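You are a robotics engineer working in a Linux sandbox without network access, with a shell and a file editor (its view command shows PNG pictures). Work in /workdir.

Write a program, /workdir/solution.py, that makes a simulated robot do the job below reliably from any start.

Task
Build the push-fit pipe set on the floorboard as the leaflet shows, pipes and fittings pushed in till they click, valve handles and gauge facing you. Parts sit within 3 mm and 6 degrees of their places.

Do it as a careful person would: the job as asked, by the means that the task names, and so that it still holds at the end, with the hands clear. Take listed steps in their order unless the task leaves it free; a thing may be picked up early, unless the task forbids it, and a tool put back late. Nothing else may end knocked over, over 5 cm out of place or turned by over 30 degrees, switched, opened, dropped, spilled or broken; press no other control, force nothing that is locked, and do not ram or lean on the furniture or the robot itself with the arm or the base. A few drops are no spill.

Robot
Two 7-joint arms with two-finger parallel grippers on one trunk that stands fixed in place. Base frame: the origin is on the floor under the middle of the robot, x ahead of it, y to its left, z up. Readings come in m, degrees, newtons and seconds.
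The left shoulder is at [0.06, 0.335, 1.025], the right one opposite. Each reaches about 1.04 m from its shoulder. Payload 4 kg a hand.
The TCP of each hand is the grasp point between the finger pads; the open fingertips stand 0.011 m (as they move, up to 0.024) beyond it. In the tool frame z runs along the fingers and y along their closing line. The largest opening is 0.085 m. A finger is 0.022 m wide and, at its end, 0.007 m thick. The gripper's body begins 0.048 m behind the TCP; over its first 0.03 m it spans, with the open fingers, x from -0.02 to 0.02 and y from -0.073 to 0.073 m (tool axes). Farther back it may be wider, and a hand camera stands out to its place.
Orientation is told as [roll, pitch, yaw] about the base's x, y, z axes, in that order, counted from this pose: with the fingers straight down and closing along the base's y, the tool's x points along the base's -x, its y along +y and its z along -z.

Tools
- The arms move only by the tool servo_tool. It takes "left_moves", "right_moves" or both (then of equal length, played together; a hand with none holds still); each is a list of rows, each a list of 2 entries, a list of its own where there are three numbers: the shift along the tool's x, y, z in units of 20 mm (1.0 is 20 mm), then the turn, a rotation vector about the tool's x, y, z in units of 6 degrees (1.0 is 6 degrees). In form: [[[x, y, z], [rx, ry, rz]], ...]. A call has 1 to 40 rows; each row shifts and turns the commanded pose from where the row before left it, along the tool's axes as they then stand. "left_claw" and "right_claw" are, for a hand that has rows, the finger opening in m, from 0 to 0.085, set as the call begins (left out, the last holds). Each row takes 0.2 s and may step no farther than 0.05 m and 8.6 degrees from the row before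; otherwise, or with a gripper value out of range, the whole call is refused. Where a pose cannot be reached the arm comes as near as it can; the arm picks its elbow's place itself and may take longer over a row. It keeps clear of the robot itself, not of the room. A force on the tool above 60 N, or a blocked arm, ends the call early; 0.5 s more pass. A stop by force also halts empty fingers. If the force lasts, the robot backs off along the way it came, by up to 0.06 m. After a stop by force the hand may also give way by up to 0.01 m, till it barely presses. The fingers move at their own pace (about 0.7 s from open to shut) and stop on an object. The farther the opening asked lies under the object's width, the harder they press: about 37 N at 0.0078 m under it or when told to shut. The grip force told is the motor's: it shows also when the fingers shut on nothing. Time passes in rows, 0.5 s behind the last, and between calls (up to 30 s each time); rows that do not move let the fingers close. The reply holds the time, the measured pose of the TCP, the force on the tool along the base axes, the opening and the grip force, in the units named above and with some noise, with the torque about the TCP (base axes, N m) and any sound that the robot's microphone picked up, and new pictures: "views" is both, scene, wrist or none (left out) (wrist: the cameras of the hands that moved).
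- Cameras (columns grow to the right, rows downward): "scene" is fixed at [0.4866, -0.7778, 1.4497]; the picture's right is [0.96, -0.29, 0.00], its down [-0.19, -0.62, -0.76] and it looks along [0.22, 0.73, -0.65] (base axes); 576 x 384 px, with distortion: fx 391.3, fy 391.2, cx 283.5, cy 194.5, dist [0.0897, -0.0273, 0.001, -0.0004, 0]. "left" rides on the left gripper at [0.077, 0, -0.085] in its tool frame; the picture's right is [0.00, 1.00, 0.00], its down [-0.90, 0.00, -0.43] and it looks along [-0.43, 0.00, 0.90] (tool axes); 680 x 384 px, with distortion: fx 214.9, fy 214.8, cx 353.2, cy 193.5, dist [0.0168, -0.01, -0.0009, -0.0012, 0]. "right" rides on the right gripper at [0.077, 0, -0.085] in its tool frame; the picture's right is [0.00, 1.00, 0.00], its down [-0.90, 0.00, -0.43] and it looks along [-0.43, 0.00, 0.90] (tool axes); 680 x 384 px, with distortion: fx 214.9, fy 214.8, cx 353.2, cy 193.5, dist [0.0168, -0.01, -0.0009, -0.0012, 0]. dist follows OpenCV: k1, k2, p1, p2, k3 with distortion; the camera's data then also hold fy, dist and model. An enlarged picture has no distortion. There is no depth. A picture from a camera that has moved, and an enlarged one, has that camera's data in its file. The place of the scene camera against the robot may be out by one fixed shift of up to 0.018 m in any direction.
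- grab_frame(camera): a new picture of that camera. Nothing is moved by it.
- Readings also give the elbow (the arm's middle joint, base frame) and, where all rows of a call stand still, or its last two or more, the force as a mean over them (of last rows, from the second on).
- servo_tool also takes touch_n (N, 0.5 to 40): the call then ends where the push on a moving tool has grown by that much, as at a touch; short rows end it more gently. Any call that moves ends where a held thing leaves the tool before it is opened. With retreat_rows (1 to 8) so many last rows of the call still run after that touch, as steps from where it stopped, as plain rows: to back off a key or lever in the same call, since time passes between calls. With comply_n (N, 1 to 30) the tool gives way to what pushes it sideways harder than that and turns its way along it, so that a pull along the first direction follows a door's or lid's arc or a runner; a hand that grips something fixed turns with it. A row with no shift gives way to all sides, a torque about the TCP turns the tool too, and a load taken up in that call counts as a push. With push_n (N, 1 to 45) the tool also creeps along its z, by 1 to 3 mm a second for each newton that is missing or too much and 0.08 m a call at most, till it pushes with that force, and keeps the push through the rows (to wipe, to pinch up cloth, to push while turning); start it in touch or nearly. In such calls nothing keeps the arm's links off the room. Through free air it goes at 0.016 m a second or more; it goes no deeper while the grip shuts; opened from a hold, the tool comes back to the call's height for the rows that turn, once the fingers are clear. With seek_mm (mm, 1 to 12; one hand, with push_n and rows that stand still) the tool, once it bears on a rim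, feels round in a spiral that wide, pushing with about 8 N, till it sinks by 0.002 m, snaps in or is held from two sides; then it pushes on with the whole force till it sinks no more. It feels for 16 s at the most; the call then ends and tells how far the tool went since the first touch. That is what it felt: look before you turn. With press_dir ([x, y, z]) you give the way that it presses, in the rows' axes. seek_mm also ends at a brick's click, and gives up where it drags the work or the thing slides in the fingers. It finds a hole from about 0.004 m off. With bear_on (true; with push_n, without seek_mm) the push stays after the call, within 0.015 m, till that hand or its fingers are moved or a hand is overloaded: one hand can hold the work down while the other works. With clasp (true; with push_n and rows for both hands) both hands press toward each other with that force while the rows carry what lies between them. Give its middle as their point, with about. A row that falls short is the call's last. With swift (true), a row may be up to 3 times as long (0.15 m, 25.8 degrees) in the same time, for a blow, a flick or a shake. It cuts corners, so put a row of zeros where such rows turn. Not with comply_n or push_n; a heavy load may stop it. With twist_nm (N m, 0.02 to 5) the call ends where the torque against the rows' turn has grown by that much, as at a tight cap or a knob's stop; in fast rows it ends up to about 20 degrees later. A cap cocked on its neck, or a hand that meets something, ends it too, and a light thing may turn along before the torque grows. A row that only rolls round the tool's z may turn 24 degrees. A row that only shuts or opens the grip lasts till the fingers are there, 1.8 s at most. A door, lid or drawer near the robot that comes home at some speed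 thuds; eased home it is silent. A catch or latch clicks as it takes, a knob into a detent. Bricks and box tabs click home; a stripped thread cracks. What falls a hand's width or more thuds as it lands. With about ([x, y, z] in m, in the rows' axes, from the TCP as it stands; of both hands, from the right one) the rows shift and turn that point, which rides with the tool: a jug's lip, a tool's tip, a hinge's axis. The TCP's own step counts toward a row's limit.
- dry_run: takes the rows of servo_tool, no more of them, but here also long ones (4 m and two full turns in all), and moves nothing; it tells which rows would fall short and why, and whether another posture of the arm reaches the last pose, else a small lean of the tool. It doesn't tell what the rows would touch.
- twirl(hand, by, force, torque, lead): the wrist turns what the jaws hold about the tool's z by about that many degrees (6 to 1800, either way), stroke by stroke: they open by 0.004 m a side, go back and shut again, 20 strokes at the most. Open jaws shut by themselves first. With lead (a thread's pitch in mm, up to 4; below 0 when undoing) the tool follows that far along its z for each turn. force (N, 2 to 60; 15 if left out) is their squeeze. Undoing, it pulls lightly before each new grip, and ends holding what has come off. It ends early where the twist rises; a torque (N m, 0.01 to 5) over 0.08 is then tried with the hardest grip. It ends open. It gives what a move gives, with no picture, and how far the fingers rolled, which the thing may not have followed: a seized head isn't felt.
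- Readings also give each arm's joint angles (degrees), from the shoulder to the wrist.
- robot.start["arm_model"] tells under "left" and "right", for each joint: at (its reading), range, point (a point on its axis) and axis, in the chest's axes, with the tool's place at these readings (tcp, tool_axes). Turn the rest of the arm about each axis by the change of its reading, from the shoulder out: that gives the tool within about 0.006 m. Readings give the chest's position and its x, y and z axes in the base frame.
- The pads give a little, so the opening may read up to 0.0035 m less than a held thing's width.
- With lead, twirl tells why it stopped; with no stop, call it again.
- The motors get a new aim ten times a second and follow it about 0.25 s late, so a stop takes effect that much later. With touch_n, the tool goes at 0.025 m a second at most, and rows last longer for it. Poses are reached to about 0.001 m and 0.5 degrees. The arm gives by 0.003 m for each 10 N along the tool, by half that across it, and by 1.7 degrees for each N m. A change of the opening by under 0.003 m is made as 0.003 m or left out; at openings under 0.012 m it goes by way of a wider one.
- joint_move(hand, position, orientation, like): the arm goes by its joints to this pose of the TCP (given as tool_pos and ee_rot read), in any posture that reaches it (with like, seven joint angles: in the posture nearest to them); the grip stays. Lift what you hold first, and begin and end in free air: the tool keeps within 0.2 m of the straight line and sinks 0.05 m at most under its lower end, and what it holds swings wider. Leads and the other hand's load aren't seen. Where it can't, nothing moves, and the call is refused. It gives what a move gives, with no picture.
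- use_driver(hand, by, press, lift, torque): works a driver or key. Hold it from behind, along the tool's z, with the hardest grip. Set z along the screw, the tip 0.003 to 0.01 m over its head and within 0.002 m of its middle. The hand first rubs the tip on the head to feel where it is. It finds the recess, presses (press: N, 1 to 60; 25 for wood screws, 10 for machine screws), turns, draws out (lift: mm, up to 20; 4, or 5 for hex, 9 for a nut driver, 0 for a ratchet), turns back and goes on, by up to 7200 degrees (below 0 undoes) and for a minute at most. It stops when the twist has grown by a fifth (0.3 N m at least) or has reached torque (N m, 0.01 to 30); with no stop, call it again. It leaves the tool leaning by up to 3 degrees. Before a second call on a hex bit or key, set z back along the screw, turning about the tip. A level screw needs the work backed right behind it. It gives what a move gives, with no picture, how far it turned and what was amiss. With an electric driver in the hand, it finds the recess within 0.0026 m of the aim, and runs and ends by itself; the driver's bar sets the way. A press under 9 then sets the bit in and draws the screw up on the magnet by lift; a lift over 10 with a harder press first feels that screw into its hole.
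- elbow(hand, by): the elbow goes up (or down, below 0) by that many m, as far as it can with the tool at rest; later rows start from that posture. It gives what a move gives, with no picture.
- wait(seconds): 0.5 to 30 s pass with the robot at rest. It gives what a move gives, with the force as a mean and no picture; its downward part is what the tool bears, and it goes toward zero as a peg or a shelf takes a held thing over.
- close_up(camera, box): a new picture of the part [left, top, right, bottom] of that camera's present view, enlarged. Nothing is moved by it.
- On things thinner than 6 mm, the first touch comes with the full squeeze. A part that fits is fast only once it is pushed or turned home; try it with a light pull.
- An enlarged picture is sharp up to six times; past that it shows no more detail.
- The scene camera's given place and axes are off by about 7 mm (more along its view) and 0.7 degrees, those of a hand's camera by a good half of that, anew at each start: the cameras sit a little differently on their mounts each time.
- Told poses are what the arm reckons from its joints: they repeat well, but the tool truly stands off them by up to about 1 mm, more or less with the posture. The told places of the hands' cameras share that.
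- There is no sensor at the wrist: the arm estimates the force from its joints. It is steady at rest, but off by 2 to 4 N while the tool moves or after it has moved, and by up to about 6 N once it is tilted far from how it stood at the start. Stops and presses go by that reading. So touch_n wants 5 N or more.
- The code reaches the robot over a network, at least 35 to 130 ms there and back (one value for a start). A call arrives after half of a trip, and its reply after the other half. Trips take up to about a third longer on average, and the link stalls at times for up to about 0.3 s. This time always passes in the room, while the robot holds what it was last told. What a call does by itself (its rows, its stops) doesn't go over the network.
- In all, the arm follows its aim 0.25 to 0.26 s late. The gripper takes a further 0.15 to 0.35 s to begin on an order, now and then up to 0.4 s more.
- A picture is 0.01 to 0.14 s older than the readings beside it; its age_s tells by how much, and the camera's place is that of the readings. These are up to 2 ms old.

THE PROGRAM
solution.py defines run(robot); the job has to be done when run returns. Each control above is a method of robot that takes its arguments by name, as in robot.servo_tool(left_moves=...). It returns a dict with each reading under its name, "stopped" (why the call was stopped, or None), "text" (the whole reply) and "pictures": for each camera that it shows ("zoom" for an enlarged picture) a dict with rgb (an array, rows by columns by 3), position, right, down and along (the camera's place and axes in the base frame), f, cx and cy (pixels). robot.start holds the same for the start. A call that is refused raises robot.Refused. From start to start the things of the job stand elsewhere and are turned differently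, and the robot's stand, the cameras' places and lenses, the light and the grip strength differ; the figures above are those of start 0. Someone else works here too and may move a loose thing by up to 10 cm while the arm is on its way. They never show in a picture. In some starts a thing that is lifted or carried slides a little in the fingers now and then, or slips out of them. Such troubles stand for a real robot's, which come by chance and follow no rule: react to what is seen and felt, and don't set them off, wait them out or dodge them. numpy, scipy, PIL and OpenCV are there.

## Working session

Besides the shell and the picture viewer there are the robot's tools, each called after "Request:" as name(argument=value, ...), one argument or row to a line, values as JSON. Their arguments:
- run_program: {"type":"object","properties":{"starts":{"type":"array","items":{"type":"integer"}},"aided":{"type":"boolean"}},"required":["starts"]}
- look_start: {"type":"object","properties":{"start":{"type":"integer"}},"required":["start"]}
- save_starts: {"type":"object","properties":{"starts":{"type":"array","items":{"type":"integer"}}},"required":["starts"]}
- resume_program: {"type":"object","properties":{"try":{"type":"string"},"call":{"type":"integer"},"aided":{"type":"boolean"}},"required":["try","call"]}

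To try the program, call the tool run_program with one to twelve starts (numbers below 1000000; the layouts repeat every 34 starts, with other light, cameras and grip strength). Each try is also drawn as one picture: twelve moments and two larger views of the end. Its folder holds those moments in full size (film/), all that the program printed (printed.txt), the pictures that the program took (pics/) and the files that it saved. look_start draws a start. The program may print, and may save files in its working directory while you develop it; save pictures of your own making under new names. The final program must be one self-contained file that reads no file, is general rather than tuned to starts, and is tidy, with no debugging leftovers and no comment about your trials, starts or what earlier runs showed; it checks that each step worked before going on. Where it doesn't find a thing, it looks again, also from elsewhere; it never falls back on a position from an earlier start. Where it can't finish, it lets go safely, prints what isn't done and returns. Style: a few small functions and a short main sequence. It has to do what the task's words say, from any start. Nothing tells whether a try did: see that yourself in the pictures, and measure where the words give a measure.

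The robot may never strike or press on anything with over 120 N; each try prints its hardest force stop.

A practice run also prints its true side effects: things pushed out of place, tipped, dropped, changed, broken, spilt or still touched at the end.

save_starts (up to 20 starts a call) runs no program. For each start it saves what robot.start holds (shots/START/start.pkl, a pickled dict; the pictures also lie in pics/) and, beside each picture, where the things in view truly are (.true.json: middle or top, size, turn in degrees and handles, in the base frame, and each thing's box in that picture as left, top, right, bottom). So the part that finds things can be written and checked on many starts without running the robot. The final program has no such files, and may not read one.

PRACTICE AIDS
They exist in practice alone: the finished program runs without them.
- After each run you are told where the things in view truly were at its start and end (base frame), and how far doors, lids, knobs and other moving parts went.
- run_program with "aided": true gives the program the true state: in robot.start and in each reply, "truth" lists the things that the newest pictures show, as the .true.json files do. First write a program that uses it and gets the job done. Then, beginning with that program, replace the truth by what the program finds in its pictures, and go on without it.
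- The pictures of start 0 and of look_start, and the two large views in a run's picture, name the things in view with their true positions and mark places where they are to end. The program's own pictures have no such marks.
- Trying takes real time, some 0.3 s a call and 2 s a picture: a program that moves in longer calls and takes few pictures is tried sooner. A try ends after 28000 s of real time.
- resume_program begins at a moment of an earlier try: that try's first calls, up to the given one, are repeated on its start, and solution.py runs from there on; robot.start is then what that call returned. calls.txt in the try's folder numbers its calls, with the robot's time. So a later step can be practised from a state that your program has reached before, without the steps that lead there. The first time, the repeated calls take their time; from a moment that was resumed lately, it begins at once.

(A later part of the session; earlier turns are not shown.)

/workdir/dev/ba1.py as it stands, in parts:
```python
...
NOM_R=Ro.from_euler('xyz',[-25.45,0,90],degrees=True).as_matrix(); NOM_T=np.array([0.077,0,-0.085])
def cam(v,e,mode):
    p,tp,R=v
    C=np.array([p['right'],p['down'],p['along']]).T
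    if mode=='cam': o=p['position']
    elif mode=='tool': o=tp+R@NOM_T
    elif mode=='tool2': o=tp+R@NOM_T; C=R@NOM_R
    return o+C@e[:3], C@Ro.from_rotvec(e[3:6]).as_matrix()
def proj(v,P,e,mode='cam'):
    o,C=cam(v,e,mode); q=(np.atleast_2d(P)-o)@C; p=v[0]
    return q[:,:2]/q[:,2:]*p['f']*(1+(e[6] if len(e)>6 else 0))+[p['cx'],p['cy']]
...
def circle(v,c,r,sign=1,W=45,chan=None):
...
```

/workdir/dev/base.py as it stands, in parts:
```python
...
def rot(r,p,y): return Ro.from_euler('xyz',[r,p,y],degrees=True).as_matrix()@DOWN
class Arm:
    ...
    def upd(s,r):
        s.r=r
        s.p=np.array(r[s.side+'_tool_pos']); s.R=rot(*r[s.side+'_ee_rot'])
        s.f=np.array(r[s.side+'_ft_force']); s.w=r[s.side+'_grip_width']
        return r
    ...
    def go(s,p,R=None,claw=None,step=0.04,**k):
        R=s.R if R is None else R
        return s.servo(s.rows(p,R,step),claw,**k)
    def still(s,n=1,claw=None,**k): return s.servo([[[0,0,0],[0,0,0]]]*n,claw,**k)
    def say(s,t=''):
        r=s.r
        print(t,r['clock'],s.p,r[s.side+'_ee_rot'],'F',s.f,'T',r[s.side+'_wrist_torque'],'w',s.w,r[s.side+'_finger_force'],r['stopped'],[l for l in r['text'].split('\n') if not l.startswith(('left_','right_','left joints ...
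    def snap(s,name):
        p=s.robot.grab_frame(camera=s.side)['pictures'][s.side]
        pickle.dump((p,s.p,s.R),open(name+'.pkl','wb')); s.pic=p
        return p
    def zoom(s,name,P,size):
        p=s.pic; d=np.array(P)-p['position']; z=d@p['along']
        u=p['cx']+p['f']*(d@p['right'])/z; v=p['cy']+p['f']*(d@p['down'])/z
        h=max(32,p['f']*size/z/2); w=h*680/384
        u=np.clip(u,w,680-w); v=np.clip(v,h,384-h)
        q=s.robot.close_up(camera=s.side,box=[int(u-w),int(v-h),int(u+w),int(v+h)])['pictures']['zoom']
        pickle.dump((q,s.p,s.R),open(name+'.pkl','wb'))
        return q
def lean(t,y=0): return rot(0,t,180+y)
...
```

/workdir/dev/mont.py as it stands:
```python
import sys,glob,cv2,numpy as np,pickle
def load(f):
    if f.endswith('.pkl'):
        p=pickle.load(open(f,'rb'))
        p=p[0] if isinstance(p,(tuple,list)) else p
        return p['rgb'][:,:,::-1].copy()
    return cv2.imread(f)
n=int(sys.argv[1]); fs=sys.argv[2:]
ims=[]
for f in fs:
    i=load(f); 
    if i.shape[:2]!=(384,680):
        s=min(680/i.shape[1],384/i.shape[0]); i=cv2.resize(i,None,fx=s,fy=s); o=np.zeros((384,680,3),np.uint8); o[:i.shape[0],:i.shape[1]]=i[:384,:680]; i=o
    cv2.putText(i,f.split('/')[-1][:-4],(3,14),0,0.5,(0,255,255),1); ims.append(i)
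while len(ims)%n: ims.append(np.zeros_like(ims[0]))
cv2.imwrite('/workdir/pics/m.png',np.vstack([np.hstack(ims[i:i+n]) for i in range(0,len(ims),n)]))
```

```bash
cd /workdir; cat > dev/fing1.py <<'EOF'
import sys; sys.path.insert(0,'dev')
from ba1 import *
ba=pickle.load(open('dev/ba1.pkl','rb'))
# told mount orientation (tool frame) from the pictures
def pj(p,P,e):
    C=NOM_R@Ro.from_rotvec(e[3:6]).as_matrix(); q=(P-(NOM_T+NOM_R@e[:3]))@C
    return q[:,:2]/q[:,2:]*p['f']+[p['cx'],p['cy']]
def lines(g,s):
    y0,y1,y2,z0,z1,zt,tilt=g; t=np.linspace(0.08,0.92,24)[:,None]; X=0.011
    def seg(a,b,pol):
        a=np.array(a);b=np.array(b); P=a+(b-a)*t; P[:,1]+=tilt*(P[:,2]-z0); P[:,1]*=s; return P,pol
    return [seg([X,y1,z0],[X,y1,z1-0.003],0),seg([X,y2,z0],[X,y2,z1-0.012],0),seg([X,y1,z0],[X,y2,z0],0),
            seg([-X,y0,z0],[-X,y0,z1-0.003],0),seg([-X+.003,y0,z1],[X-0.003,y0,z1],0),seg([X,y1,zt],[X,y2,zt],0)]
g=np.array([0.0426,0.0439,0.0502,-0.027,0.011,0.0105,0])
data=[];ims=[]
for st in (0,5,9):
    for side in ('left','right'):
        v=pickle.load(open(f'runs/010_start{st}/{side}_v0_0.pkl','rb'))
        es=[]
        for i in range(8):
            v=pickle.load(open(f'runs/010_start{st}/{side}_v{i}_0.pkl','rb'))
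            o,C=cam(v,ba[st,side,'tool'][:6],'tool'); R=v[2]
            es.append(np.r_[NOM_R.T@(R.T@(o-v[1])-NOM_T),Ro.from_matrix(NOM_R.T@R.T@C).as_rotvec()])
        e=np.mean(es,0); pics=[pickle.load(open(f'runs/010_start{st}/{side}_f{k}.pkl','rb'))[0] for k in (0,1)]
        data.append([st,side,e,e.copy(),pics])
def measure(p,s,e,g,W):
    G=cv2.GaussianBlur(np.log(p['rgb'].astype(np.float32).mean(2)+10),(0,0),1); out=[]
    for P,_ in lines(g,s):
        uv=pj(p,P,e); t=uv[-1]-uv[0]; n=np.array([t[1],-t[0]])/np.linalg.norm(t)
        ss=np.arange(-W,W+.01,0.25); Q=uv[:,None]+ss[None,:,None]*n
        pr=np.abs(np.gradient(map_coordinates(G,[Q[...,1],Q[...,0]],order=3,mode='nearest'),axis=1)); k=pr.argmax(1)
        out.append((uv+ss[k][:,None]*n,n,(k>0)&(k<len(ss)-1)&(pr.max(1)>0.006)))
    return out
def resid(d,e,g,obs):
    r=[]
    for p,s,ob in zip(d[4],(-1,1),obs):
        for (P,_),(q,n,ok) in zip(lines(g,s),ob): r.append(((pj(p,P,e)-q)@n)[ok])
    return np.concatenate(r)
for W in (16,10,6,4,3):
    obs=[[measure(p,s,d[3],g,W) for p,s in zip(d[4],(-1,1))] for d in data]
    def F(x):
        g=x[:7]; E=x[7:].reshape(-1,6)
        return np.concatenate([resid(d,e,g,o) for d,e,o in zip(data,E,obs)]+[((E-[d[2] for d in data])/[5e-4,5e-4,5e-4,2e-3,2e-3,2e-3]).ravel()*0.3])
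    r=least_squares(F,np.r_[g,np.ravel([d[3] for d in data])],loss='cauchy',f_scale=W/6,x_scale=1e-3)
    g=r.x[:7]
    for d,e in zip(data,r.x[7:].reshape(-1,6)): d[3]=e
    print(W,g*1000,np.median(np.abs(r.fun)))
for d in data:
    print(d[0],d[1],'BA',d[2][:3]*1000,np.degrees(d[2][3:]),'diff',(d[3]-d[2])[:3]*1000,np.degrees(d[3]-d[2])[3:])
    for p,s in zip(d[4],(-1,1)):
        im=p['rgb'][:,:,::-1].copy()
        for P,_ in lines(g,s):
            for u in pj(p,P,d[3]): cv2.circle(im,tuple(np.round(u*8).astype(int)),8,(0,255,0),-1,cv2.LINE_AA,3)
        ims.append(im[:384])
cv2.imwrite('pics/m.png',np.vstack([np.hstack(ims[i:i+2]) for i in (0,6)]))
EOF
python3 dev/fing1.py
```

```text
16 [ 43.584  45.57   50.77  -24.334  13.852  11.432   4.014] 0.3318041554736879
10 [ 43.059  44.808  49.917 -25.635  12.15    9.227   1.546] 0.19542677784570828
6 [ 42.729  44.322  49.372 -26.391  11.181   7.912   0.266] 0.12084357650869341
4 [ 42.601  44.137  49.164 -26.683  10.803   7.397  -0.123] 0.05878116969629083
3 [ 42.56   44.078  49.101 -26.759  10.702   7.273  -0.197] 0.02807219719354243
0 left BA [-3.233 -2.81  -7.754] [-0.354 -0.616  0.141] diff [ 0.439  0.568 -0.134] [ 0.105  0.012 -0.109]
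0 right BA [ 1.43   0.047 -3.897] [ 0.196  0.196 -0.156] diff [ 0.023 -0.097  0.083] [-0.082  0.034  0.027]
5 left BA [-1.168 -0.946  6.794] [-0.043  0.291  0.217] diff [-0.     0.332 -0.614] [-0.036  0.043 -0.08 ]
5 right BA [ 0.119 -4.694  2.183] [ 0.193  0.046 -0.065] diff [-0.49  -0.739  0.149] [-0.239  0.088 -0.012]
9 left BA [ 0.529 -3.17  -6.825] [ 0.149 -0.054 -0.169] diff [-0.644  0.401  0.204] [0.077 0.118 0.067]
9 right BA [ 3.663 -1.92   4.78 ] [-0.281  0.113 -0.309] diff [-0.758  0.157  0.892] [-0.027  0.25  -0.223]
```

View /workdir/pics/m.png

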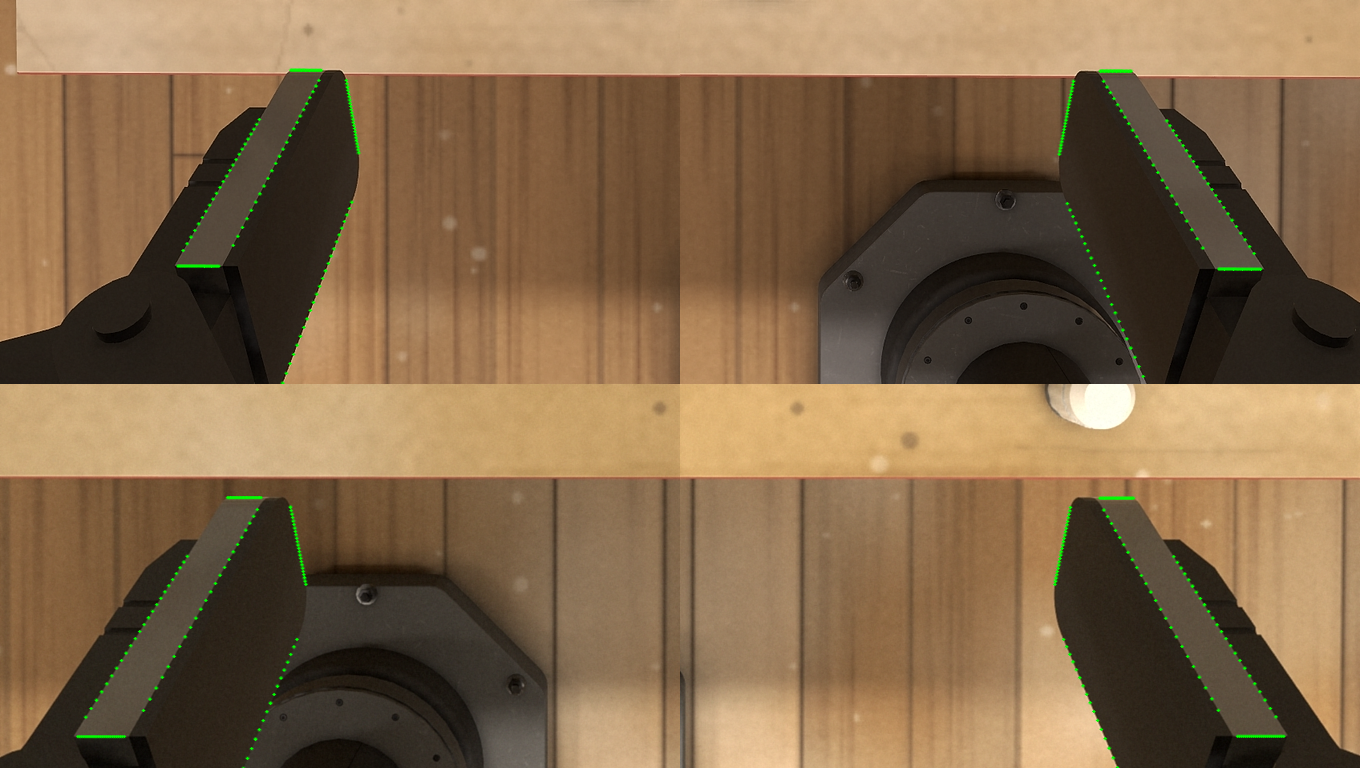

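```bash
cd /workdir; cat > dev/e6.py <<'EOF'
np.set_printoptions(precision=4,suppress=True,linewidth=150)
def run(robot):
    for side,views in (('right',[([0.53,-0.132,0.86],[('valve',[0.63,-0.132,0.776],0.085)]),([0.53,-0.18,0.86],[('valve2',[0.63,-0.132,0.776],0.085)]),([0.53,-0.238,0.83],[('tcollar',[0.606,-0.238,0.745],0.03)]),
                                 ([0.52,-0.403,0.84],[('stop',[0.562,-0.403,0.755],0.04)]),([0.68,-0.28,0.92],[('gauge',[0.82,-0.33,0.80],0.12)]),([0.74,-0.33,0.93],[('gauge2',[0.82,-0.33,0.80],0.12)])]),
                       ('left',[([0.52,0.311,0.83],[('wcollar',[0.577,0.311,0.745],0.03)]),([0.56,0.215,0.85],[('ins',[0.642,0.197,0.765],0.03),('wins',[0.698,0.197,0.765],0.03)]),([0.70,0.27,0.90],[('pipes',[0.8,0.27,0.8],0.13)])])):
        A=Arm(robot,side); A.upd(robot.wait(seconds=0.5))
        A.upd(robot.joint_move(hand=side,position=[0.52,views[0][0][1],0.98],orientation=[0,-75,0])); A.say()
        for p,zs in views:
            A.go([A.p[0],A.p[1],max(A.p[2],p[2])]); A.go([p[0],p[1],A.p[2]]); A.go(p,rot(0,-75,0),touch_n=8) ; A.still(2); A.say(zs[0][0]); A.snap('full_'+zs[0][0])
            for n,P,s in zs: A.zoom(n,P,s)
        A.go([A.p[0],A.p[1],1.0]); A.go([0.5,A.p[1]*1.3,1.0])
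EOF
cat dev/base.py dev/e6.py > solution.py
```

```text
(no output)
```

Request:
run_program(
  starts=[9],
  aided=true,
)

```text
start 9: the program crashed; ended at 41 s after 42 calls; force stops 0; side effects: none; picture: runs/011_start9/film.png
truly, at the start (base frame, m): thin pipe collar middle [0.736, 0.38, 0.745], turned -109.0 degrees; thin pipe insert middle [0.642, 0.267, 0.762], turned -90.0 degrees; wide pipe collar middle [0.677, -0.238, 0.745], turned -85.0 degrees; wide pipe insert middle [0.698, 0.197, 0.762], turned -90.0 degrees; wide pipe collar middle [0.577, 0.311, 0.745], turned -91.0 degrees; wide pipe insert middle [0.698, 0.267, 0.762], turned -90.0 degrees; thin pipe collar middle [0.606, -0.238, 0.745], turned -118.0 degrees; thin pipe insert middle [0.642, 0.197, 0.762], turned -90.0 degrees; thin red pipe middle [0.775, 0.225, 0.79], turned -90.0 degrees; push-fit stop end middle [0.562, -0.403, 0.755], turned -59.0 degrees; wide red pipe middle [0.835, 0.315, 0.802], turned -90.0 degrees; red service valve middle [0.758, -0.336, 0.776], turned -85.0 degrees; wide blue pipe middle [0.835, 0.225, 0.802], turned -90.0 degrees; blue service valve middle [0.63, -0.132, 0.776], turned -82.0 degrees; thin blue pipe middle [0.775, 0.315, 0.79], turned -90.0 degrees; push-fit stop end middle [0.68, -0.395, 0.755], turned -61.0 degrees
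truly, at the end (base frame, m): thin pipe collar middle [0.736, 0.38, 0.745], turned -109.0 degrees; thin pipe insert middle [0.642, 0.267, 0.762], turned -90.0 degrees; wide pipe collar middle [0.677, -0.238, 0.745], turned -85.0 degrees; wide pipe insert middle [0.698, 0.197, 0.762], turned -90.0 degrees; wide pipe collar middle [0.577, 0.311, 0.745], turned -91.0 degrees; wide pipe insert middle [0.698, 0.267, 0.762], turned -90.0 degrees; thin pipe collar middle [0.606, -0.238, 0.745], turned -118.0 degrees; thin pipe insert middle [0.642, 0.197, 0.762], turned -90.0 degrees; thin red pipe middle [0.775, 0.225, 0.79], turned -90.0 degrees; push-fit stop end middle [0.562, -0.403, 0.755], turned -59.0 degrees; wide red pipe middle [0.835, 0.315, 0.802], turned -90.0 degrees; red service valve middle [0.758, -0.336, 0.776], turned -85.0 degrees; wide blue pipe middle [0.835, 0.225, 0.802], turned -90.0 degrees; blue service valve middle [0.63, -0.132, 0.776], turned -82.0 degrees; thin blue pipe middle [0.775, 0.315, 0.79], turned -90.0 degrees; push-fit stop end middle [0.68, -0.395, 0.755], turned -61.0 degrees
 8.6 [ 0.5198 -0.1317  0.9793] [-0.6, -75.0, 0.6] F [-1.7 -1.1  0.7] T [0.08, -0.11, 0.23] w 0.0853 0.0 None []
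valve 16.4 [ 0.5296 -0.1313  0.8603] [-0.5, -75.0, 0.4] F [-1.  -1.5  0.8] T [0.14, -0.06, 0.26] w 0.0853 0.2 None []
valve2 20.0 [ 0.5308 -0.1797  0.86  ] [-0.4, -75.0, 0.4] F [-1.8 -0.8  0.2] T [0.12, -0.11, 0.05] w 0.0853 0.1 None []
tcollar 24.1 [ 0.532  -0.1927  0.8563] [-0.6, -75.2, 0.3] F [-0.4 -1.4 -0.1] T [0.22, -0.19, 0.22] w 0.0853 0.2 None []
stop 27.5 [ 0.5334 -0.1972  0.8554] [-0.6, -75.2, 0.3] F [-0.2 -1.3  0.1] T [-0.05, -0.15, 0.3] w 0.0853 0.1 None []
gauge 33.6 [ 0.68   -0.2799  0.9195] [0.9, -75.0, -1.1] F [-0.8 -1.3  0. ] T [0.16, -0.05, 0.18] w 0.0853 0.1 None []
gauge2 37.5 [ 0.7397 -0.33    0.9298] [0.9, -74.9, -0.6] F [-1.  -2.4  0.6] T [0.13, -0.02, 0.39] w 0.0853 0.1 None []
Traceback (most recent call last):
  File "solution.py", line 58, in run
    A.upd(robot.joint_move(hand=side,position=[0.52,views[0][0][1],0.98],orientation=[0,-75,0])); A.say()
          ~~~~~~~~~~~~~~~~^^^^^^^^^^^^^^^^^^^^^^^^^^^^^^^^^^^^^^^^^^^^^^^^^^^^^^^^^^^^^^^^^^^^^
Refused: it found no way there; nothing moved
```

```bash
cd /workdir; cat > dev/prof.py <<'EOF'
import sys; sys.path.insert(0,'dev')
from ba1 import *
E={'left':np.r_[np.array([0.529-0.644,-3.17+0.401,-6.825+0.204])/1000,np.radians([0.149+0.077,-0.054+0.118,-0.169+0.067])],
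   'right':np.r_[np.array([3.663-0.758,-1.92+0.157,4.78+0.892])/1000,np.radians([-0.281-0.027,0.113+0.25,-0.309-0.223])]}
def ortho(name,side,P,w,h,k):
    v=pickle.load(open('runs/011_start9/'+name+'.pkl','rb'))
    o,C=cam(v,E[side],'tool2'); d=np.array(P)-o; print(name,o,'elev',np.degrees(np.arctan2(-d[2]-h/2000,np.hypot(*d[:2])))); d[2]=0; d/=np.linalg.norm(d); r=np.array([d[1],-d[0],0])
    if 'gauge' in name: r=np.array([0,-1,0.])
    X,Z=np.meshgrid((np.arange(w*k)/k-w/2)/1000,(h-np.arange(h*k)/k)/1000)
    Q=np.array(P)+X.reshape(-1,1)*r+Z.reshape(-1,1)*[0,0,1]
    uv=proj(v,Q,E[side],'tool2').reshape(h*k,w*k,2).astype(np.float32)
    im=cv2.remap(v[0]['rgb'][:,:,::-1].copy(),uv[...,0],uv[...,1],cv2.INTER_CUBIC); ov=im.copy()
    st=5 if k>5 else 10
    for z in range(0,h,st): cv2.line(ov,(0,(h-z)*k),(w*k,(h-z)*k),(0,255,0),1); cv2.putText(im,str(z+round(P[2]*1000)-740),(0,(h-z)*k),0,0.4,(0,255,255),1)
    for x in range(-w//2//st*st,w//2+1,st): cv2.line(ov,((x+w//2)*k,0),((x+w//2)*k,h*k),(0,255,0) if x else (0,0,255),1)
    return cv2.addWeighted(im,0.7,ov,0.3,0)
def hs(l):
    H=max(i.shape[0] for i in l); return np.hstack([np.pad(i,((0,H-i.shape[0]),(0,4),(0,0))) for i in l])
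def vs(l):
    W=max(i.shape[1] for i in l); return np.vstack([np.pad(i,((0,4),(0,W-i.shape[1]),(0,0))) for i in l])
cv2.imwrite('pics/m.png',vs([hs([ortho('valve','right',[0.63,-0.132,0.735],50,85,8),ortho('gauge2','right',[0.82,-0.33,0.74],130,130,5),ortho('stop','right',[0.562,-0.403,0.735],40,42,12)]),
 hs([ortho('tcollar','right',[0.606,-0.238,0.735],50,24,8),ortho('wcollar','left',[0.577,0.311,0.735],56,24,8),ortho('ins','left',[0.642,0.197,0.75],24,30,14),ortho('wins','left',[0.698,0.197,0.75],30,30,14)])]))
EOF
python3 dev/prof.py
```

```text
valve [ 0.433 -0.128  0.807] elev 8.595302698505492
gauge2 [ 0.643 -0.327  0.877] elev 22.156276885064585
stop [ 0.437 -0.194  0.802] elev 10.699813088603094
tcollar [ 0.436 -0.189  0.803] elev 17.544841845357567Traceback (most recent call last):
  File "/workdir/dev/prof.py", line 22, in <module>
    hs([ortho('tcollar','right',[0.606,-0.238,0.735],50,24,8),ortho('wcollar','left',[0.577,0.311,0.735],56,24,8),ortho('ins','left',[0.642,0.197,0.75],24,30,14),ortho('wins','left',[0.698,0.197,0.75],30,30,14)])]))
                                                              ~~~~~^^^^^^^^^^^^^^^^^^^^^^^^^^^^^^^^^^^^^^^^^^^^^^
  File "/workdir/dev/prof.py", line 6, in ortho
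    v=pickle.load(open('runs/011_start9/'+name+'.pkl','rb'))
                  ~~~~^^^^^^^^^^^^^^^^^^^^^^^^^^^^^^^^^^^^^
FileNotFoundError: [Errno 2] No such file or directory: 'runs/011_start9/wcollar.pkl'
```

View /workdir/pics/m.png

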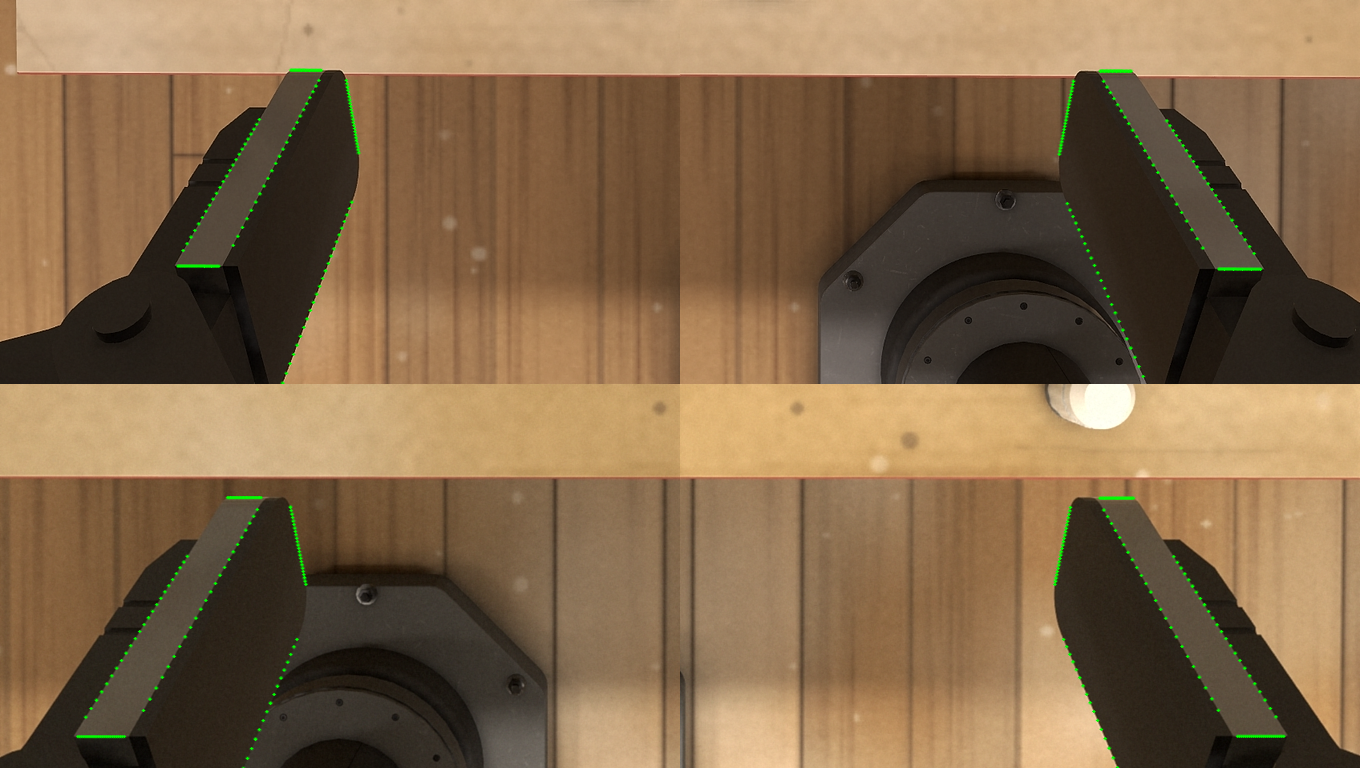

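```bash
cd /workdir; cat > dev/e6.py <<'EOF'
np.set_printoptions(precision=4,suppress=True,linewidth=150)
def run(robot):
    arms={s:Arm(robot,s) for s in ('left','right')}
    for side,s in (('left',1),('right',-1)):
        arms[side].upd(robot.joint_move(hand=side,position=[0.55,s*0.35,1.0],orientation=[0,25,180]))
    for side,s,parts in (('left',1,[('tins',0.642,0.197,0.776+0.020,0.014,0.032,-0.02),('wins',0.698,0.197,0.776+0.020,0.021,0.032,-0.02),('wcol',0.577,0.311,0.767,0.048,0.03,-0.02),('tcol',0.736,0.38,0.767,0.041,0.03,-0.02),('tpipe',0.775,0.225,0.826,0.015,0.1,-0.04),('wpipe',0.835,0.225,0.85,0.022,0.125,-0.05)]),
                         ('right',-1,[('stop',0.562,-0.403,0.768,0.028,0.04,-0.012),('valve',0.63,-0.132,0.812,0.035,0.085,-0.035),('gauge',0.82,-0.33,0.84,0.04,0.13,-0.04)])):
        A=arms[side]; B=arms['right' if s>0 else 'left']
        A.go([0.55,s*0.35,1.0],lean(25)); 
        for nm,x,y,z,d,size,dz in parts:
            x-=0.006 if 'ins' in nm or 'col' in nm else 0.002
            A.go([x,y,0.93],lean(25),claw=d+0.018); A.go([x,y,z+0.03]); A.go([x,y,z],touch_n=8); A.still(3,claw=0); A.say(nm); p0=A.p.copy()
            A.go(p0+[0,0,0.06],step=0.01); A.go([x,y,0.97]); A.say()
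            if A.w<0.005: continue
            A.go([0.69,0,1.0],lean(25,-s*70)); A.still(2); A.say(); A.snap('own_'+nm); A.zoom('ownz_'+nm,A.p+[0,0,dz],0.06)
            P=A.p+[0,0,dz]; R=lean(80,s*70); u=np.array([0.342,s*0.94,0]); cam=P-0.17*u
            B.go([0.6,-s*0.25,1.0],R); B.go(cam-R@[0.077,0,-0.085],R); B.still(2); B.snap('full_'+nm); B.zoom(nm,P,size)
            pickle.dump((A.p,A.R),open('hand_'+nm+'.pk','wb'))
            B.go([0.6,-s*0.25,1.0],R)
            A.go([x,y,0.97],lean(25)); A.go(p0+[0,0,0.05]); A.go(p0,touch_n=8); A.say('back'); A.still(3,claw=d+0.018); A.go([x,y,0.95])
        B.go([0.55,-s*0.35,1.0],lean(25)); A.go([0.55,s*0.35,1.0],lean(25))
EOF
cat dev/base.py dev/e6.py > solution.py
```

```text
(no output)
```

Request:
run_program(
  starts=[9],
  aided=true,
)

```text
start 9: the program ran to its end; ended at 273 s after 182 calls; force stops 0; side effects: none; picture: runs/012_start9/film.png
truly, at the start (base frame, m): thin pipe collar middle [0.736, 0.38, 0.745], turned -109.0 degrees; thin pipe insert middle [0.642, 0.267, 0.762], turned -90.0 degrees; wide pipe collar middle [0.677, -0.238, 0.745], turned -85.0 degrees; wide pipe insert middle [0.698, 0.197, 0.762], turned -90.0 degrees; wide pipe collar middle [0.577, 0.311, 0.745], turned -91.0 degrees; wide pipe insert middle [0.698, 0.267, 0.762], turned -90.0 degrees; thin pipe collar middle [0.606, -0.238, 0.745], turned -118.0 degrees; thin pipe insert middle [0.642, 0.197, 0.762], turned -90.0 degrees; thin red pipe middle [0.775, 0.225, 0.79], turned -90.0 degrees; push-fit stop end middle [0.562, -0.403, 0.755], turned -59.0 degrees; wide red pipe middle [0.835, 0.315, 0.802], turned -90.0 degrees; red service valve middle [0.758, -0.336, 0.776], turned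 -85.0 degrees; wide blue pipe middle [0.835, 0.225, 0.802], turned -90.0 degrees; blue service valve middle [0.63, -0.132, 0.776], turned -82.0 degrees; thin blue pipe middle [0.775, 0.315, 0.79], turned -90.0 degrees; push-fit stop end middle [0.68, -0.395, 0.755], turned -61.0 degrees
truly, at the end (base frame, m): thin pipe collar middle [0.737, 0.379, 0.745], turned -109.0 degrees; thin pipe insert middle [0.642, 0.267, 0.762], turned -90.0 degrees; wide pipe collar middle [0.677, -0.238, 0.745], turned -85.0 degrees; wide pipe insert middle [0.698, 0.196, 0.762], turned -90.0 degrees; wide pipe collar middle [0.587, 0.312, 0.745], turned -90.0 degrees; wide pipe insert middle [0.698, 0.267, 0.762], turned -90.0 degrees; thin pipe collar middle [0.606, -0.238, 0.745], turned -118.0 degrees; thin pipe insert middle [0.642, 0.196, 0.762], turned -90.0 degrees; thin red pipe middle [0.774, 0.225, 0.79], turned -90.0 degrees; push-fit stop end middle [0.562, -0.403, 0.755], turned -59.0 degrees; wide red pipe middle [0.835, 0.315, 0.802], turned -90.0 degrees; red service valve middle [0.758, -0.336, 0.776], turned -85.0 degrees; wide blue pipe middle [0.834, 0.225, 0.802], turned -90.0 degrees; blue service valve middle [0.63, -0.134, 0.776], turned -82.0 degrees; thin blue pipe middle [0.775, 0.315, 0.79], turned -90.0 degrees; push-fit stop end middle [0.68, -0.395, 0.755], turned -61.0 degrees
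9, 110.1] F [-0.6  3.   0.6] T [-0.28, 0.01, -0.03] w 0.0395 32.7 None []
back 111.2 [0.7304 0.3793 0.7679] [-0.2, 24.7, 179.6] F [0.1 1.7 4.5] T [-0.22, 0.16, 0.05] w 0.0395 32.3 None []
tpipe 120.4 [0.7724 0.2254 0.8256] [0.2, 25.2, -179.6] F [-0.1  0.7  1.5] T [0.01, 0.18, 0.12] w 0.0147 33.1 None []
 123.5 [0.7726 0.2252 0.9697] [0.2, 25.2, -179.6] F [0.3 1.6 0.8] T [-0.08, 0.12, -0.19] w 0.0147 32.4 None []
 126.8 [0.6898 0.0004 0.9998] [0.2, 24.9, 110.1] F [0.2 2.2 0.8] T [-0.22, 0.1, -0.11] w 0.0147 33.0 None []
back 139.3 [0.7721 0.2249 0.8256] [-0.1, 25.0, 179.9] F [-0.3  0.9  2.1] T [-0.13, 0.03, 0.01] w 0.0147 32.8 None []
wpipe 147.7 [0.8329 0.2254 0.8501] [-0.1, 25.0, 179.9] F [0.3 1.1 2.7] T [-0.09, 0.19, 0.04] w 0.022 32.9 None []
 150.6 [0.8317 0.2249 0.97  ] [0.0, 25.1, 179.9] F [0.6 1.8 0.4] T [-0.1, 0.13, -0.05] w 0.022 33.1 None []
 153.9 [0.6905 0.0002 1.0006] [0.2, 25.0, 110.0] F [-0.1  1.2  0.4] T [0.01, 0.0, -0.22] w 0.022 32.7 None []
back 167.8 [0.8325 0.2251 0.8501] [0.1, 25.2, -179.9] F [-0.3  1.2  3.3] T [-0.1, 0.08, 0.03] w 0.022 32.9 None []
stop 183.7 [ 0.5604 -0.4034  0.7681] [0.1, 24.9, -180.0] F [ 0.  -2.   1.7] T [0.35, 0.1, 0.08] w 0.028 32.4 None []
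 187.1 [ 0.5594 -0.4031  0.9696] [0.1, 24.9, -180.0] F [ 0.1 -1.3 -0.6] T [0.1, -0.04, -0.09] w 0.028 33.6 None []
 190.8 [0.6888 0.0001 0.9993] [0.1, 25.1, -110.0] F [-2.1  0.6 -0.7] T [-0.06, -0.28, -0.2] w 0.028 33.0 None []
back 205.4 [ 0.561  -0.4028  0.7682] [0.2, 25.1, -179.5] F [-0.2 -1.8  2.3] T [0.16, 0.05, 0.14] w 0.028 32.7 None []
valve 215.4 [ 0.6278 -0.1315  0.8128] [0.1, 24.8, 180.0] F [-0.6  0.5  1.4] T [-0.15, -0.01, -0.16] w 0.0345 32.5 None []
 218.5 [ 0.628  -0.1329  0.9698] [0.1, 24.8, -180.0] F [-0.9  0.5 -1.7] T [-0.13, -0.26, -0.04] w 0.0345 32.8 None []
 221.8 [0.6909 0.0003 1.0005] [0.0, 25.2, -110.1] F [-2.7  0.5  1.4] T [-0.1, -0.33, -0.17] w 0.0345 32.7 None []
back 233.6 [ 0.6274 -0.1323  0.8135] [0.2, 25.0, -180.0] F [-0.7  0.7  0.9] T [-0.14, -0.06, -0.03] w 0.0345 33.0 None []
gauge 244.3 [ 0.8177 -0.3301  0.8396] [0.2, 24.9, -180.0] F [ 0.7 -0.8  0.2] T [0.09, -0.02, 0.04] w 0.0428 32.6 None []
 247.1 [ 0.8183 -0.3301  0.9701] [0.2, 24.9, -180.0] F [-1.4  0.2 -0.6] T [-0.03, -0.03, -0.11] w 0.0428 32.8 None []
 250.6 [ 0.6892 -0.0011  0.9999] [0.0, 25.2, -109.9] F [-1.5  0.8 -2.2] T [-0.16, -0.21, -0.18] w 0.0428 32.3 None []
back 264.8 [ 0.8169 -0.3302  0.8398] [0.1, 25.1, -179.9] F [0.4 0.  1.6] T [0.06, 0.2, 0.07] w 0.0428 31.6 None []
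```

```bash
cd /workdir; d=runs/012_start9; cut -c1-200 $d/printed.txt | head -20; l=""; for n in tins wins wcol tcol tpipe wpipe stop valve gauge; do [ -f $d/$n.pkl ] && l="$l $d/$n.pkl $d/ownz_$n.pkl"; done; python3 dev/mont.py 4 $l
```

```text
tins 21.9 [0.6355 0.1972 0.7958] [-0.1, 25.1, 179.8] F [0.1 0.8 2.1] T [-0.03, -0.01, 0.08] w 0.0145 32.6 None []
 25.6 [0.6363 0.1983 0.9703] [-0.1, 25.1, 179.8] F [0.  0.6 0.2] T [-0.05, -0.07, -0.1] w 0.0145 32.7 None []
 29.0 [ 0.6891 -0.0011  0.9991] [0.2, 24.9, 110.1] F [0.1 1.7 0. ] T [-0.29, 0.04, -0.07] w 0.0145 33.0 None []
back 43.1 [0.6353 0.1966 0.7959] [-0.1, 25.1, 179.8] F [-0.2  1.5  2.6] T [-0.14, 0.2, -0.03] w 0.0145 32.8 None []
wins 53.1 [0.6914 0.1963 0.7953] [0.0, 25.1, 179.8] F [0.2 1.1 2.3] T [-0.08, 0.14, 0.03] w 0.0213 33.0 None []
 56.1 [0.6921 0.1971 0.9694] [0.0, 25.1, 179.7] F [ 0.1  0.7 -0.2] T [0.11, 0.08, -0.19] w 0.0213 32.8 None []
 59.6 [ 0.6915 -0.0003  0.9999] [0.4, 24.9, 110.4] F [0.  2.  0.3] T [-0.2, 0.06, 0.01] w 0.0213 32.5 None []
back 72.1 [0.691  0.1965 0.795 ] [0.1, 25.2, -179.8] F [0.2 1.8 0.7] T [-0.09, 0.08, -0.04] w 0.0213 33.0 None []
wcol 82.4 [0.5729 0.3096 0.7765] [0.0, 25.6, 179.9] F [-0.6  1.3  0.8] T [-0.13, -0.02, -0.13] w 0.0 26.7 stopped in row 3 (left hand): the held thing left the tool; the commanded pose is now the meas
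 84.9 [0.5705 0.3114 0.9698] [0.0, 25.7, 179.9] F [-0.1  1.4  0.7] T [-0.16, -0.01, -0.09] w 0.0 26.8 None []
tcol 91.5 [0.7303 0.3801 0.7676] [0.1, 25.1, -179.9] F [0.4 1.2 1.7] T [-0.06, 0.15, 0.09] w 0.0395 32.3 None []
 94.8 [0.7292 0.3801 0.9699] [0.1, 25.1, -179.9] F [0.9 1.3 0.7] T [-0.13, 0.27, -0.13] w 0.0395 33.0 None []
 98.4 [ 0.6901 -0.0004  0.9983] [-0.1, 24.9, 110.1] F [-0.6  3.   0.6] T [-0.28, 0.01, -0.03] w 0.0395 32.7 None []
back 111.2 [0.7304 0.3793 0.7679] [-0.2, 24.7, 179.6] F [0.1 1.7 4.5] T [-0.22, 0.16, 0.05] w 0.0395 32.3 None []
tpipe 120.4 [0.7724 0.2254 0.8256] [0.2, 25.2, -179.6] F [-0.1  0.7  1.5] T [0.01, 0.18, 0.12] w 0.0147 33.1 None []
 123.5 [0.7726 0.2252 0.9697] [0.2, 25.2, -179.6] F [0.3 1.6 0.8] T [-0.08, 0.12, -0.19] w 0.0147 32.4 None []
 126.8 [0.6898 0.0004 0.9998] [0.2, 24.9, 110.1] F [0.2 2.2 0.8] T [-0.22, 0.1, -0.11] w 0.0147 33.0 None []
back 139.3 [0.7721 0.2249 0.8256] [-0.1, 25.0, 179.9] F [-0.3  0.9  2.1] T [-0.13, 0.03, 0.01] w 0.0147 32.8 None []
wpipe 147.7 [0.8329 0.2254 0.8501] [-0.1, 25.0, 179.9] F [0.3 1.1 2.7] T [-0.09, 0.19, 0.04] w 0.022 32.9 None []
 150.6 [0.8317 0.2249 0.97  ] [0.0, 25.1, 179.9] F [0.6 1.8 0.4] T [-0.1, 0.13, -0.05] w 0.022 33.1 None []
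```

View /workdir/pics/m.png

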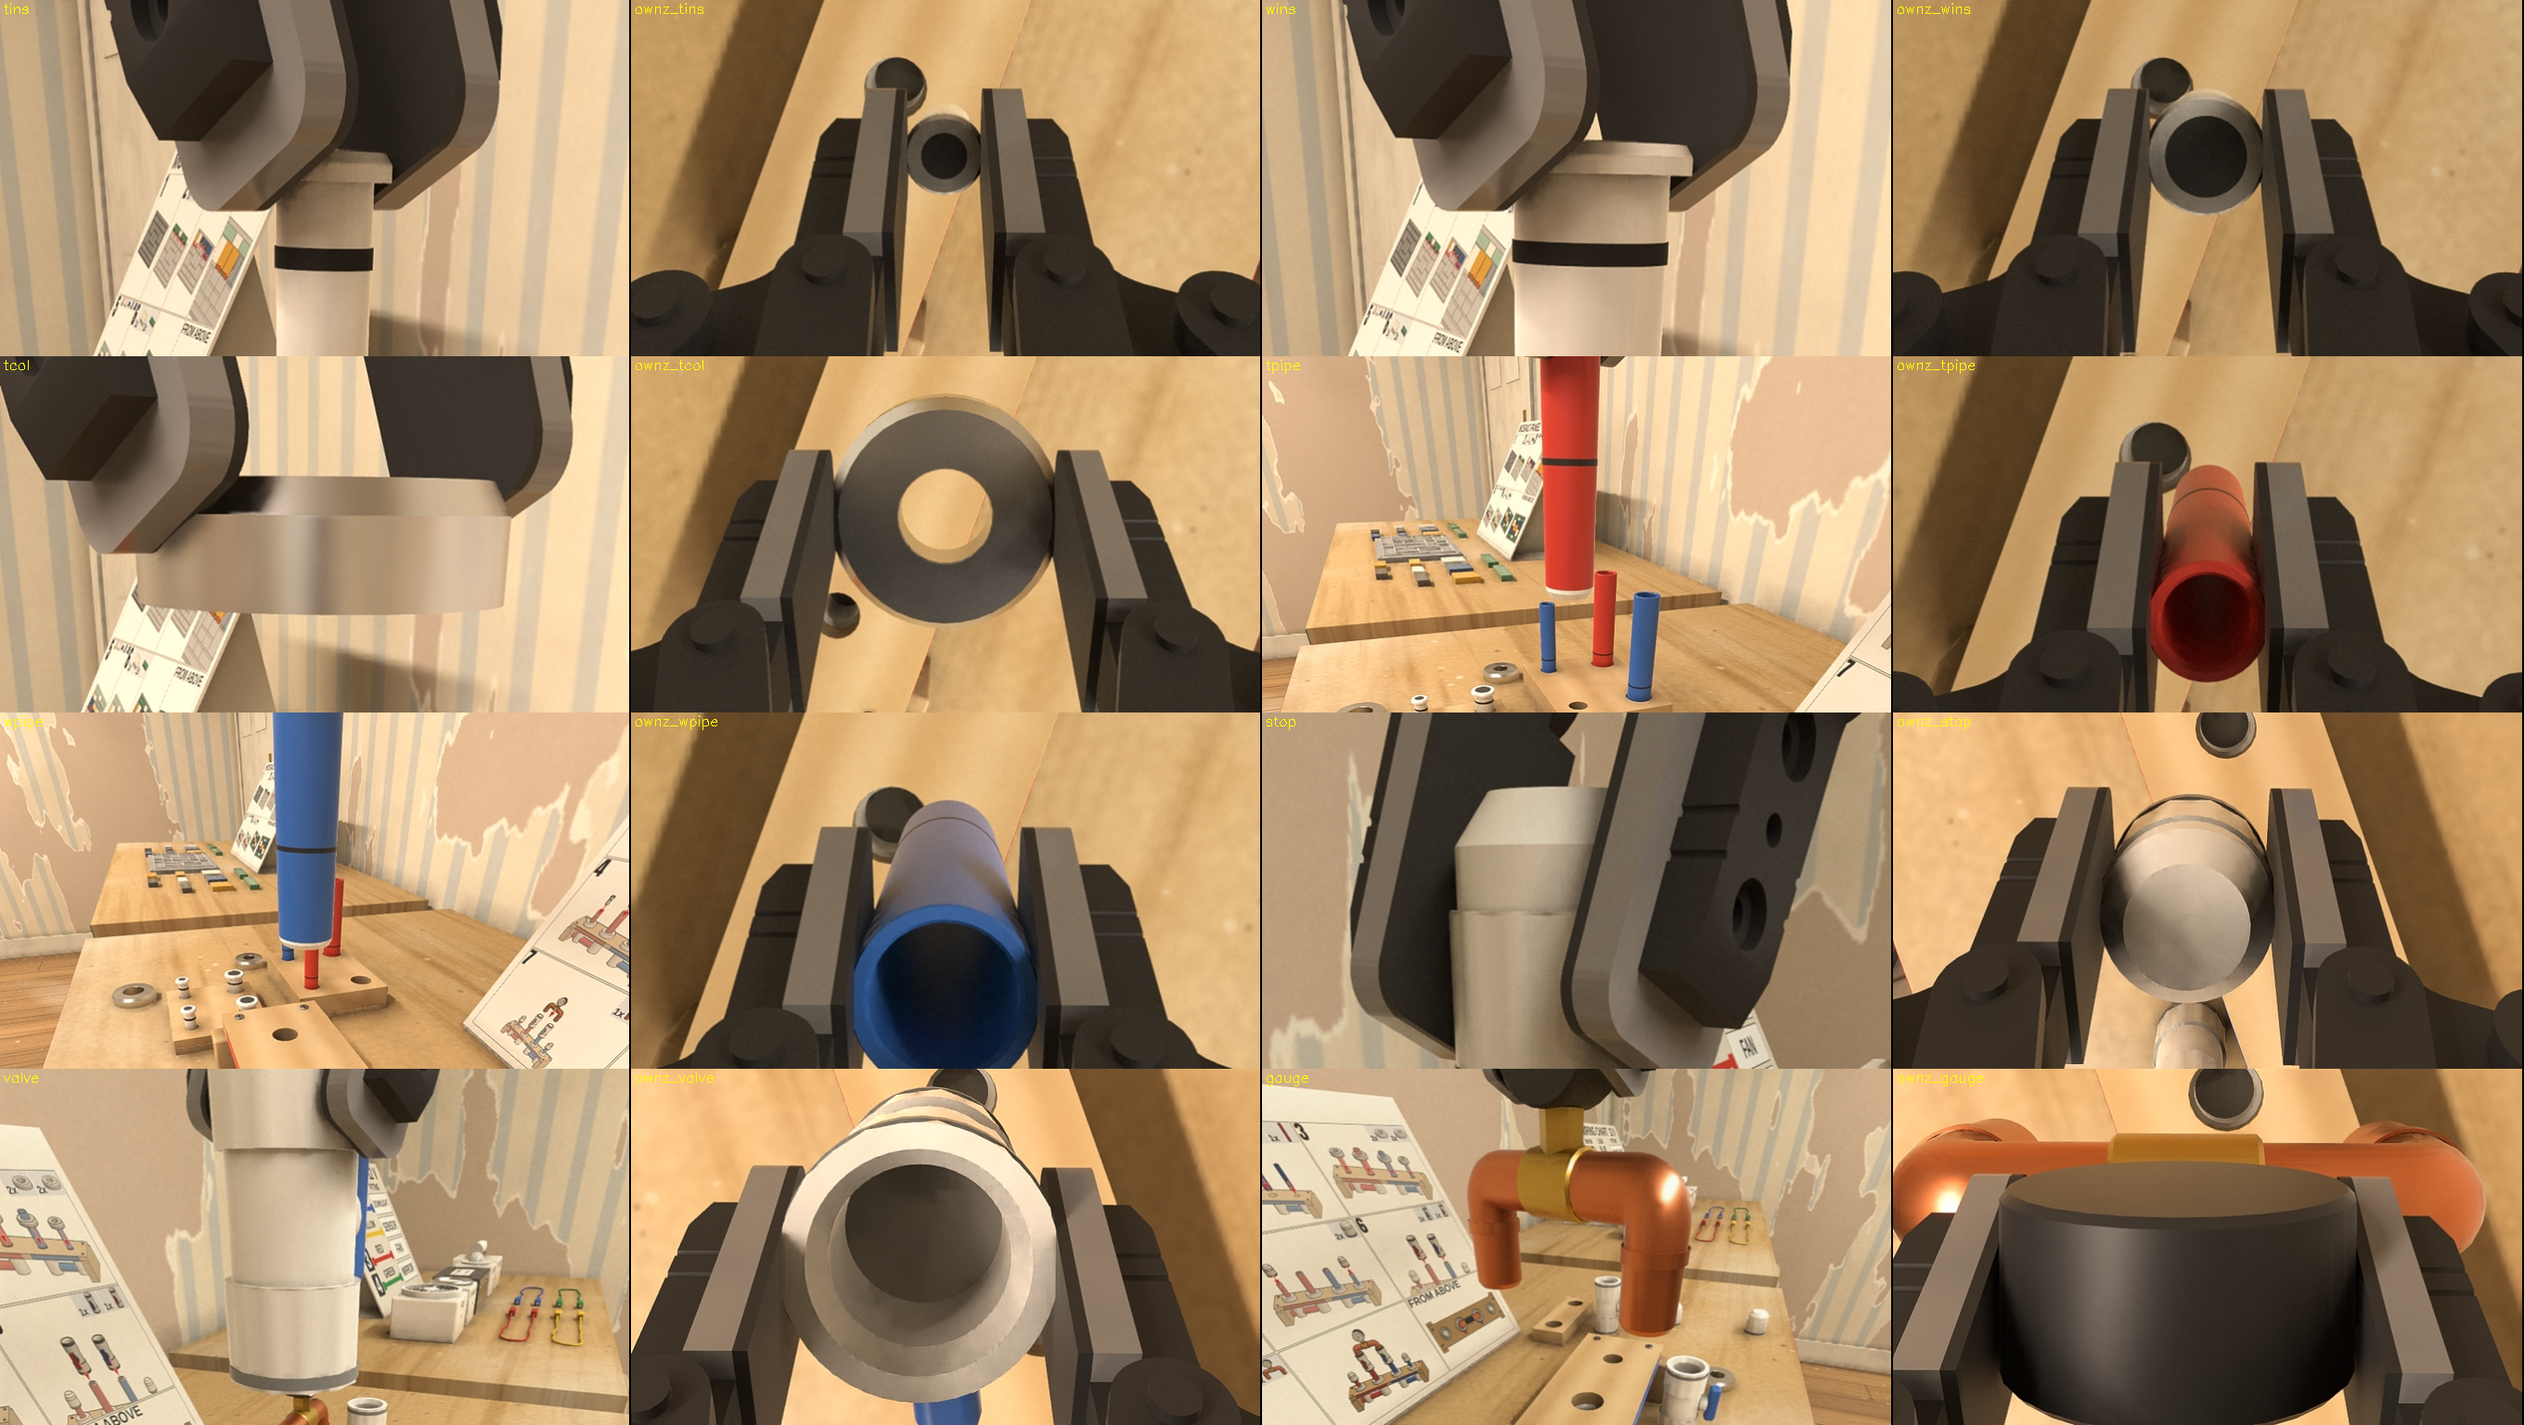

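```bash
cd /workdir; python3 - <<'EOF'
s=open('dev/prof.py').read()
s=s[:s.index("cv2.imwrite")].replace('011_start9','012_start9').replace("    if 'gauge' in name: r=np.array([0,-1,0.])\n","    if 'gauge' in name: r=np.array([-0.94,0.342,0.])*np.sign(r@[-0.94,0.342,0])\n").replace("str(z+round(P[2]*1000)-740)","str(z-5)")
s+='''
def hand(n,dx,dz):
    p,R=pickle.load(open('runs/012_start9/hand_'+n+'.pk','rb')); f=R[:,0].copy(); f[2]=0; f/=np.linalg.norm(f); return p+dx*f+[0,0,dz-0.005]
cv2.imwrite('pics/m.png',vs([hs([ortho('valve','left',hand('valve',0.0022,-0.0728),50,85,8),ortho('gauge','left',hand('gauge',0.0023,-0.0936),130,110,6),ortho('stop','left',hand('stop',0.0016,-0.0281),36,42,12),ortho('tpipe','right',hand('tpipe',0.0026,-0.0796),24,50,10),ortho('wpipe','right',hand('wpipe',0.0021,-0.1041),30,50,10)]),
 hs([ortho('tcol','right',hand('tcol',0.0057,-0.0276),50,24,16),ortho('tins','right',hand('tins',0.0065,-0.0478),24,38,14),ortho('wins','right',hand('wins',0.0066,-0.0473),30,38,14)])]))
'''
open('dev/prof.py','w').write(s)
EOF
python3 dev/prof.py
```

```text
valve [0.631 0.164 0.971] elev 2.0761847302863075
gauge [0.629 0.163 0.966] elev 3.0764597676178655
stop [0.63  0.163 0.993] elev 1.9562645614607366
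tpipe [ 0.637 -0.155  0.958] elev 6.342058001173465
wpipe [ 0.637 -0.156  0.949] elev 11.316475913694148
tcol [ 0.636 -0.157  0.977] elev -0.13488004421567606
tins [ 0.636 -0.156  0.977] elev 4.319865585106365
wins [ 0.637 -0.156  0.977] elev 3.699289340469011
```

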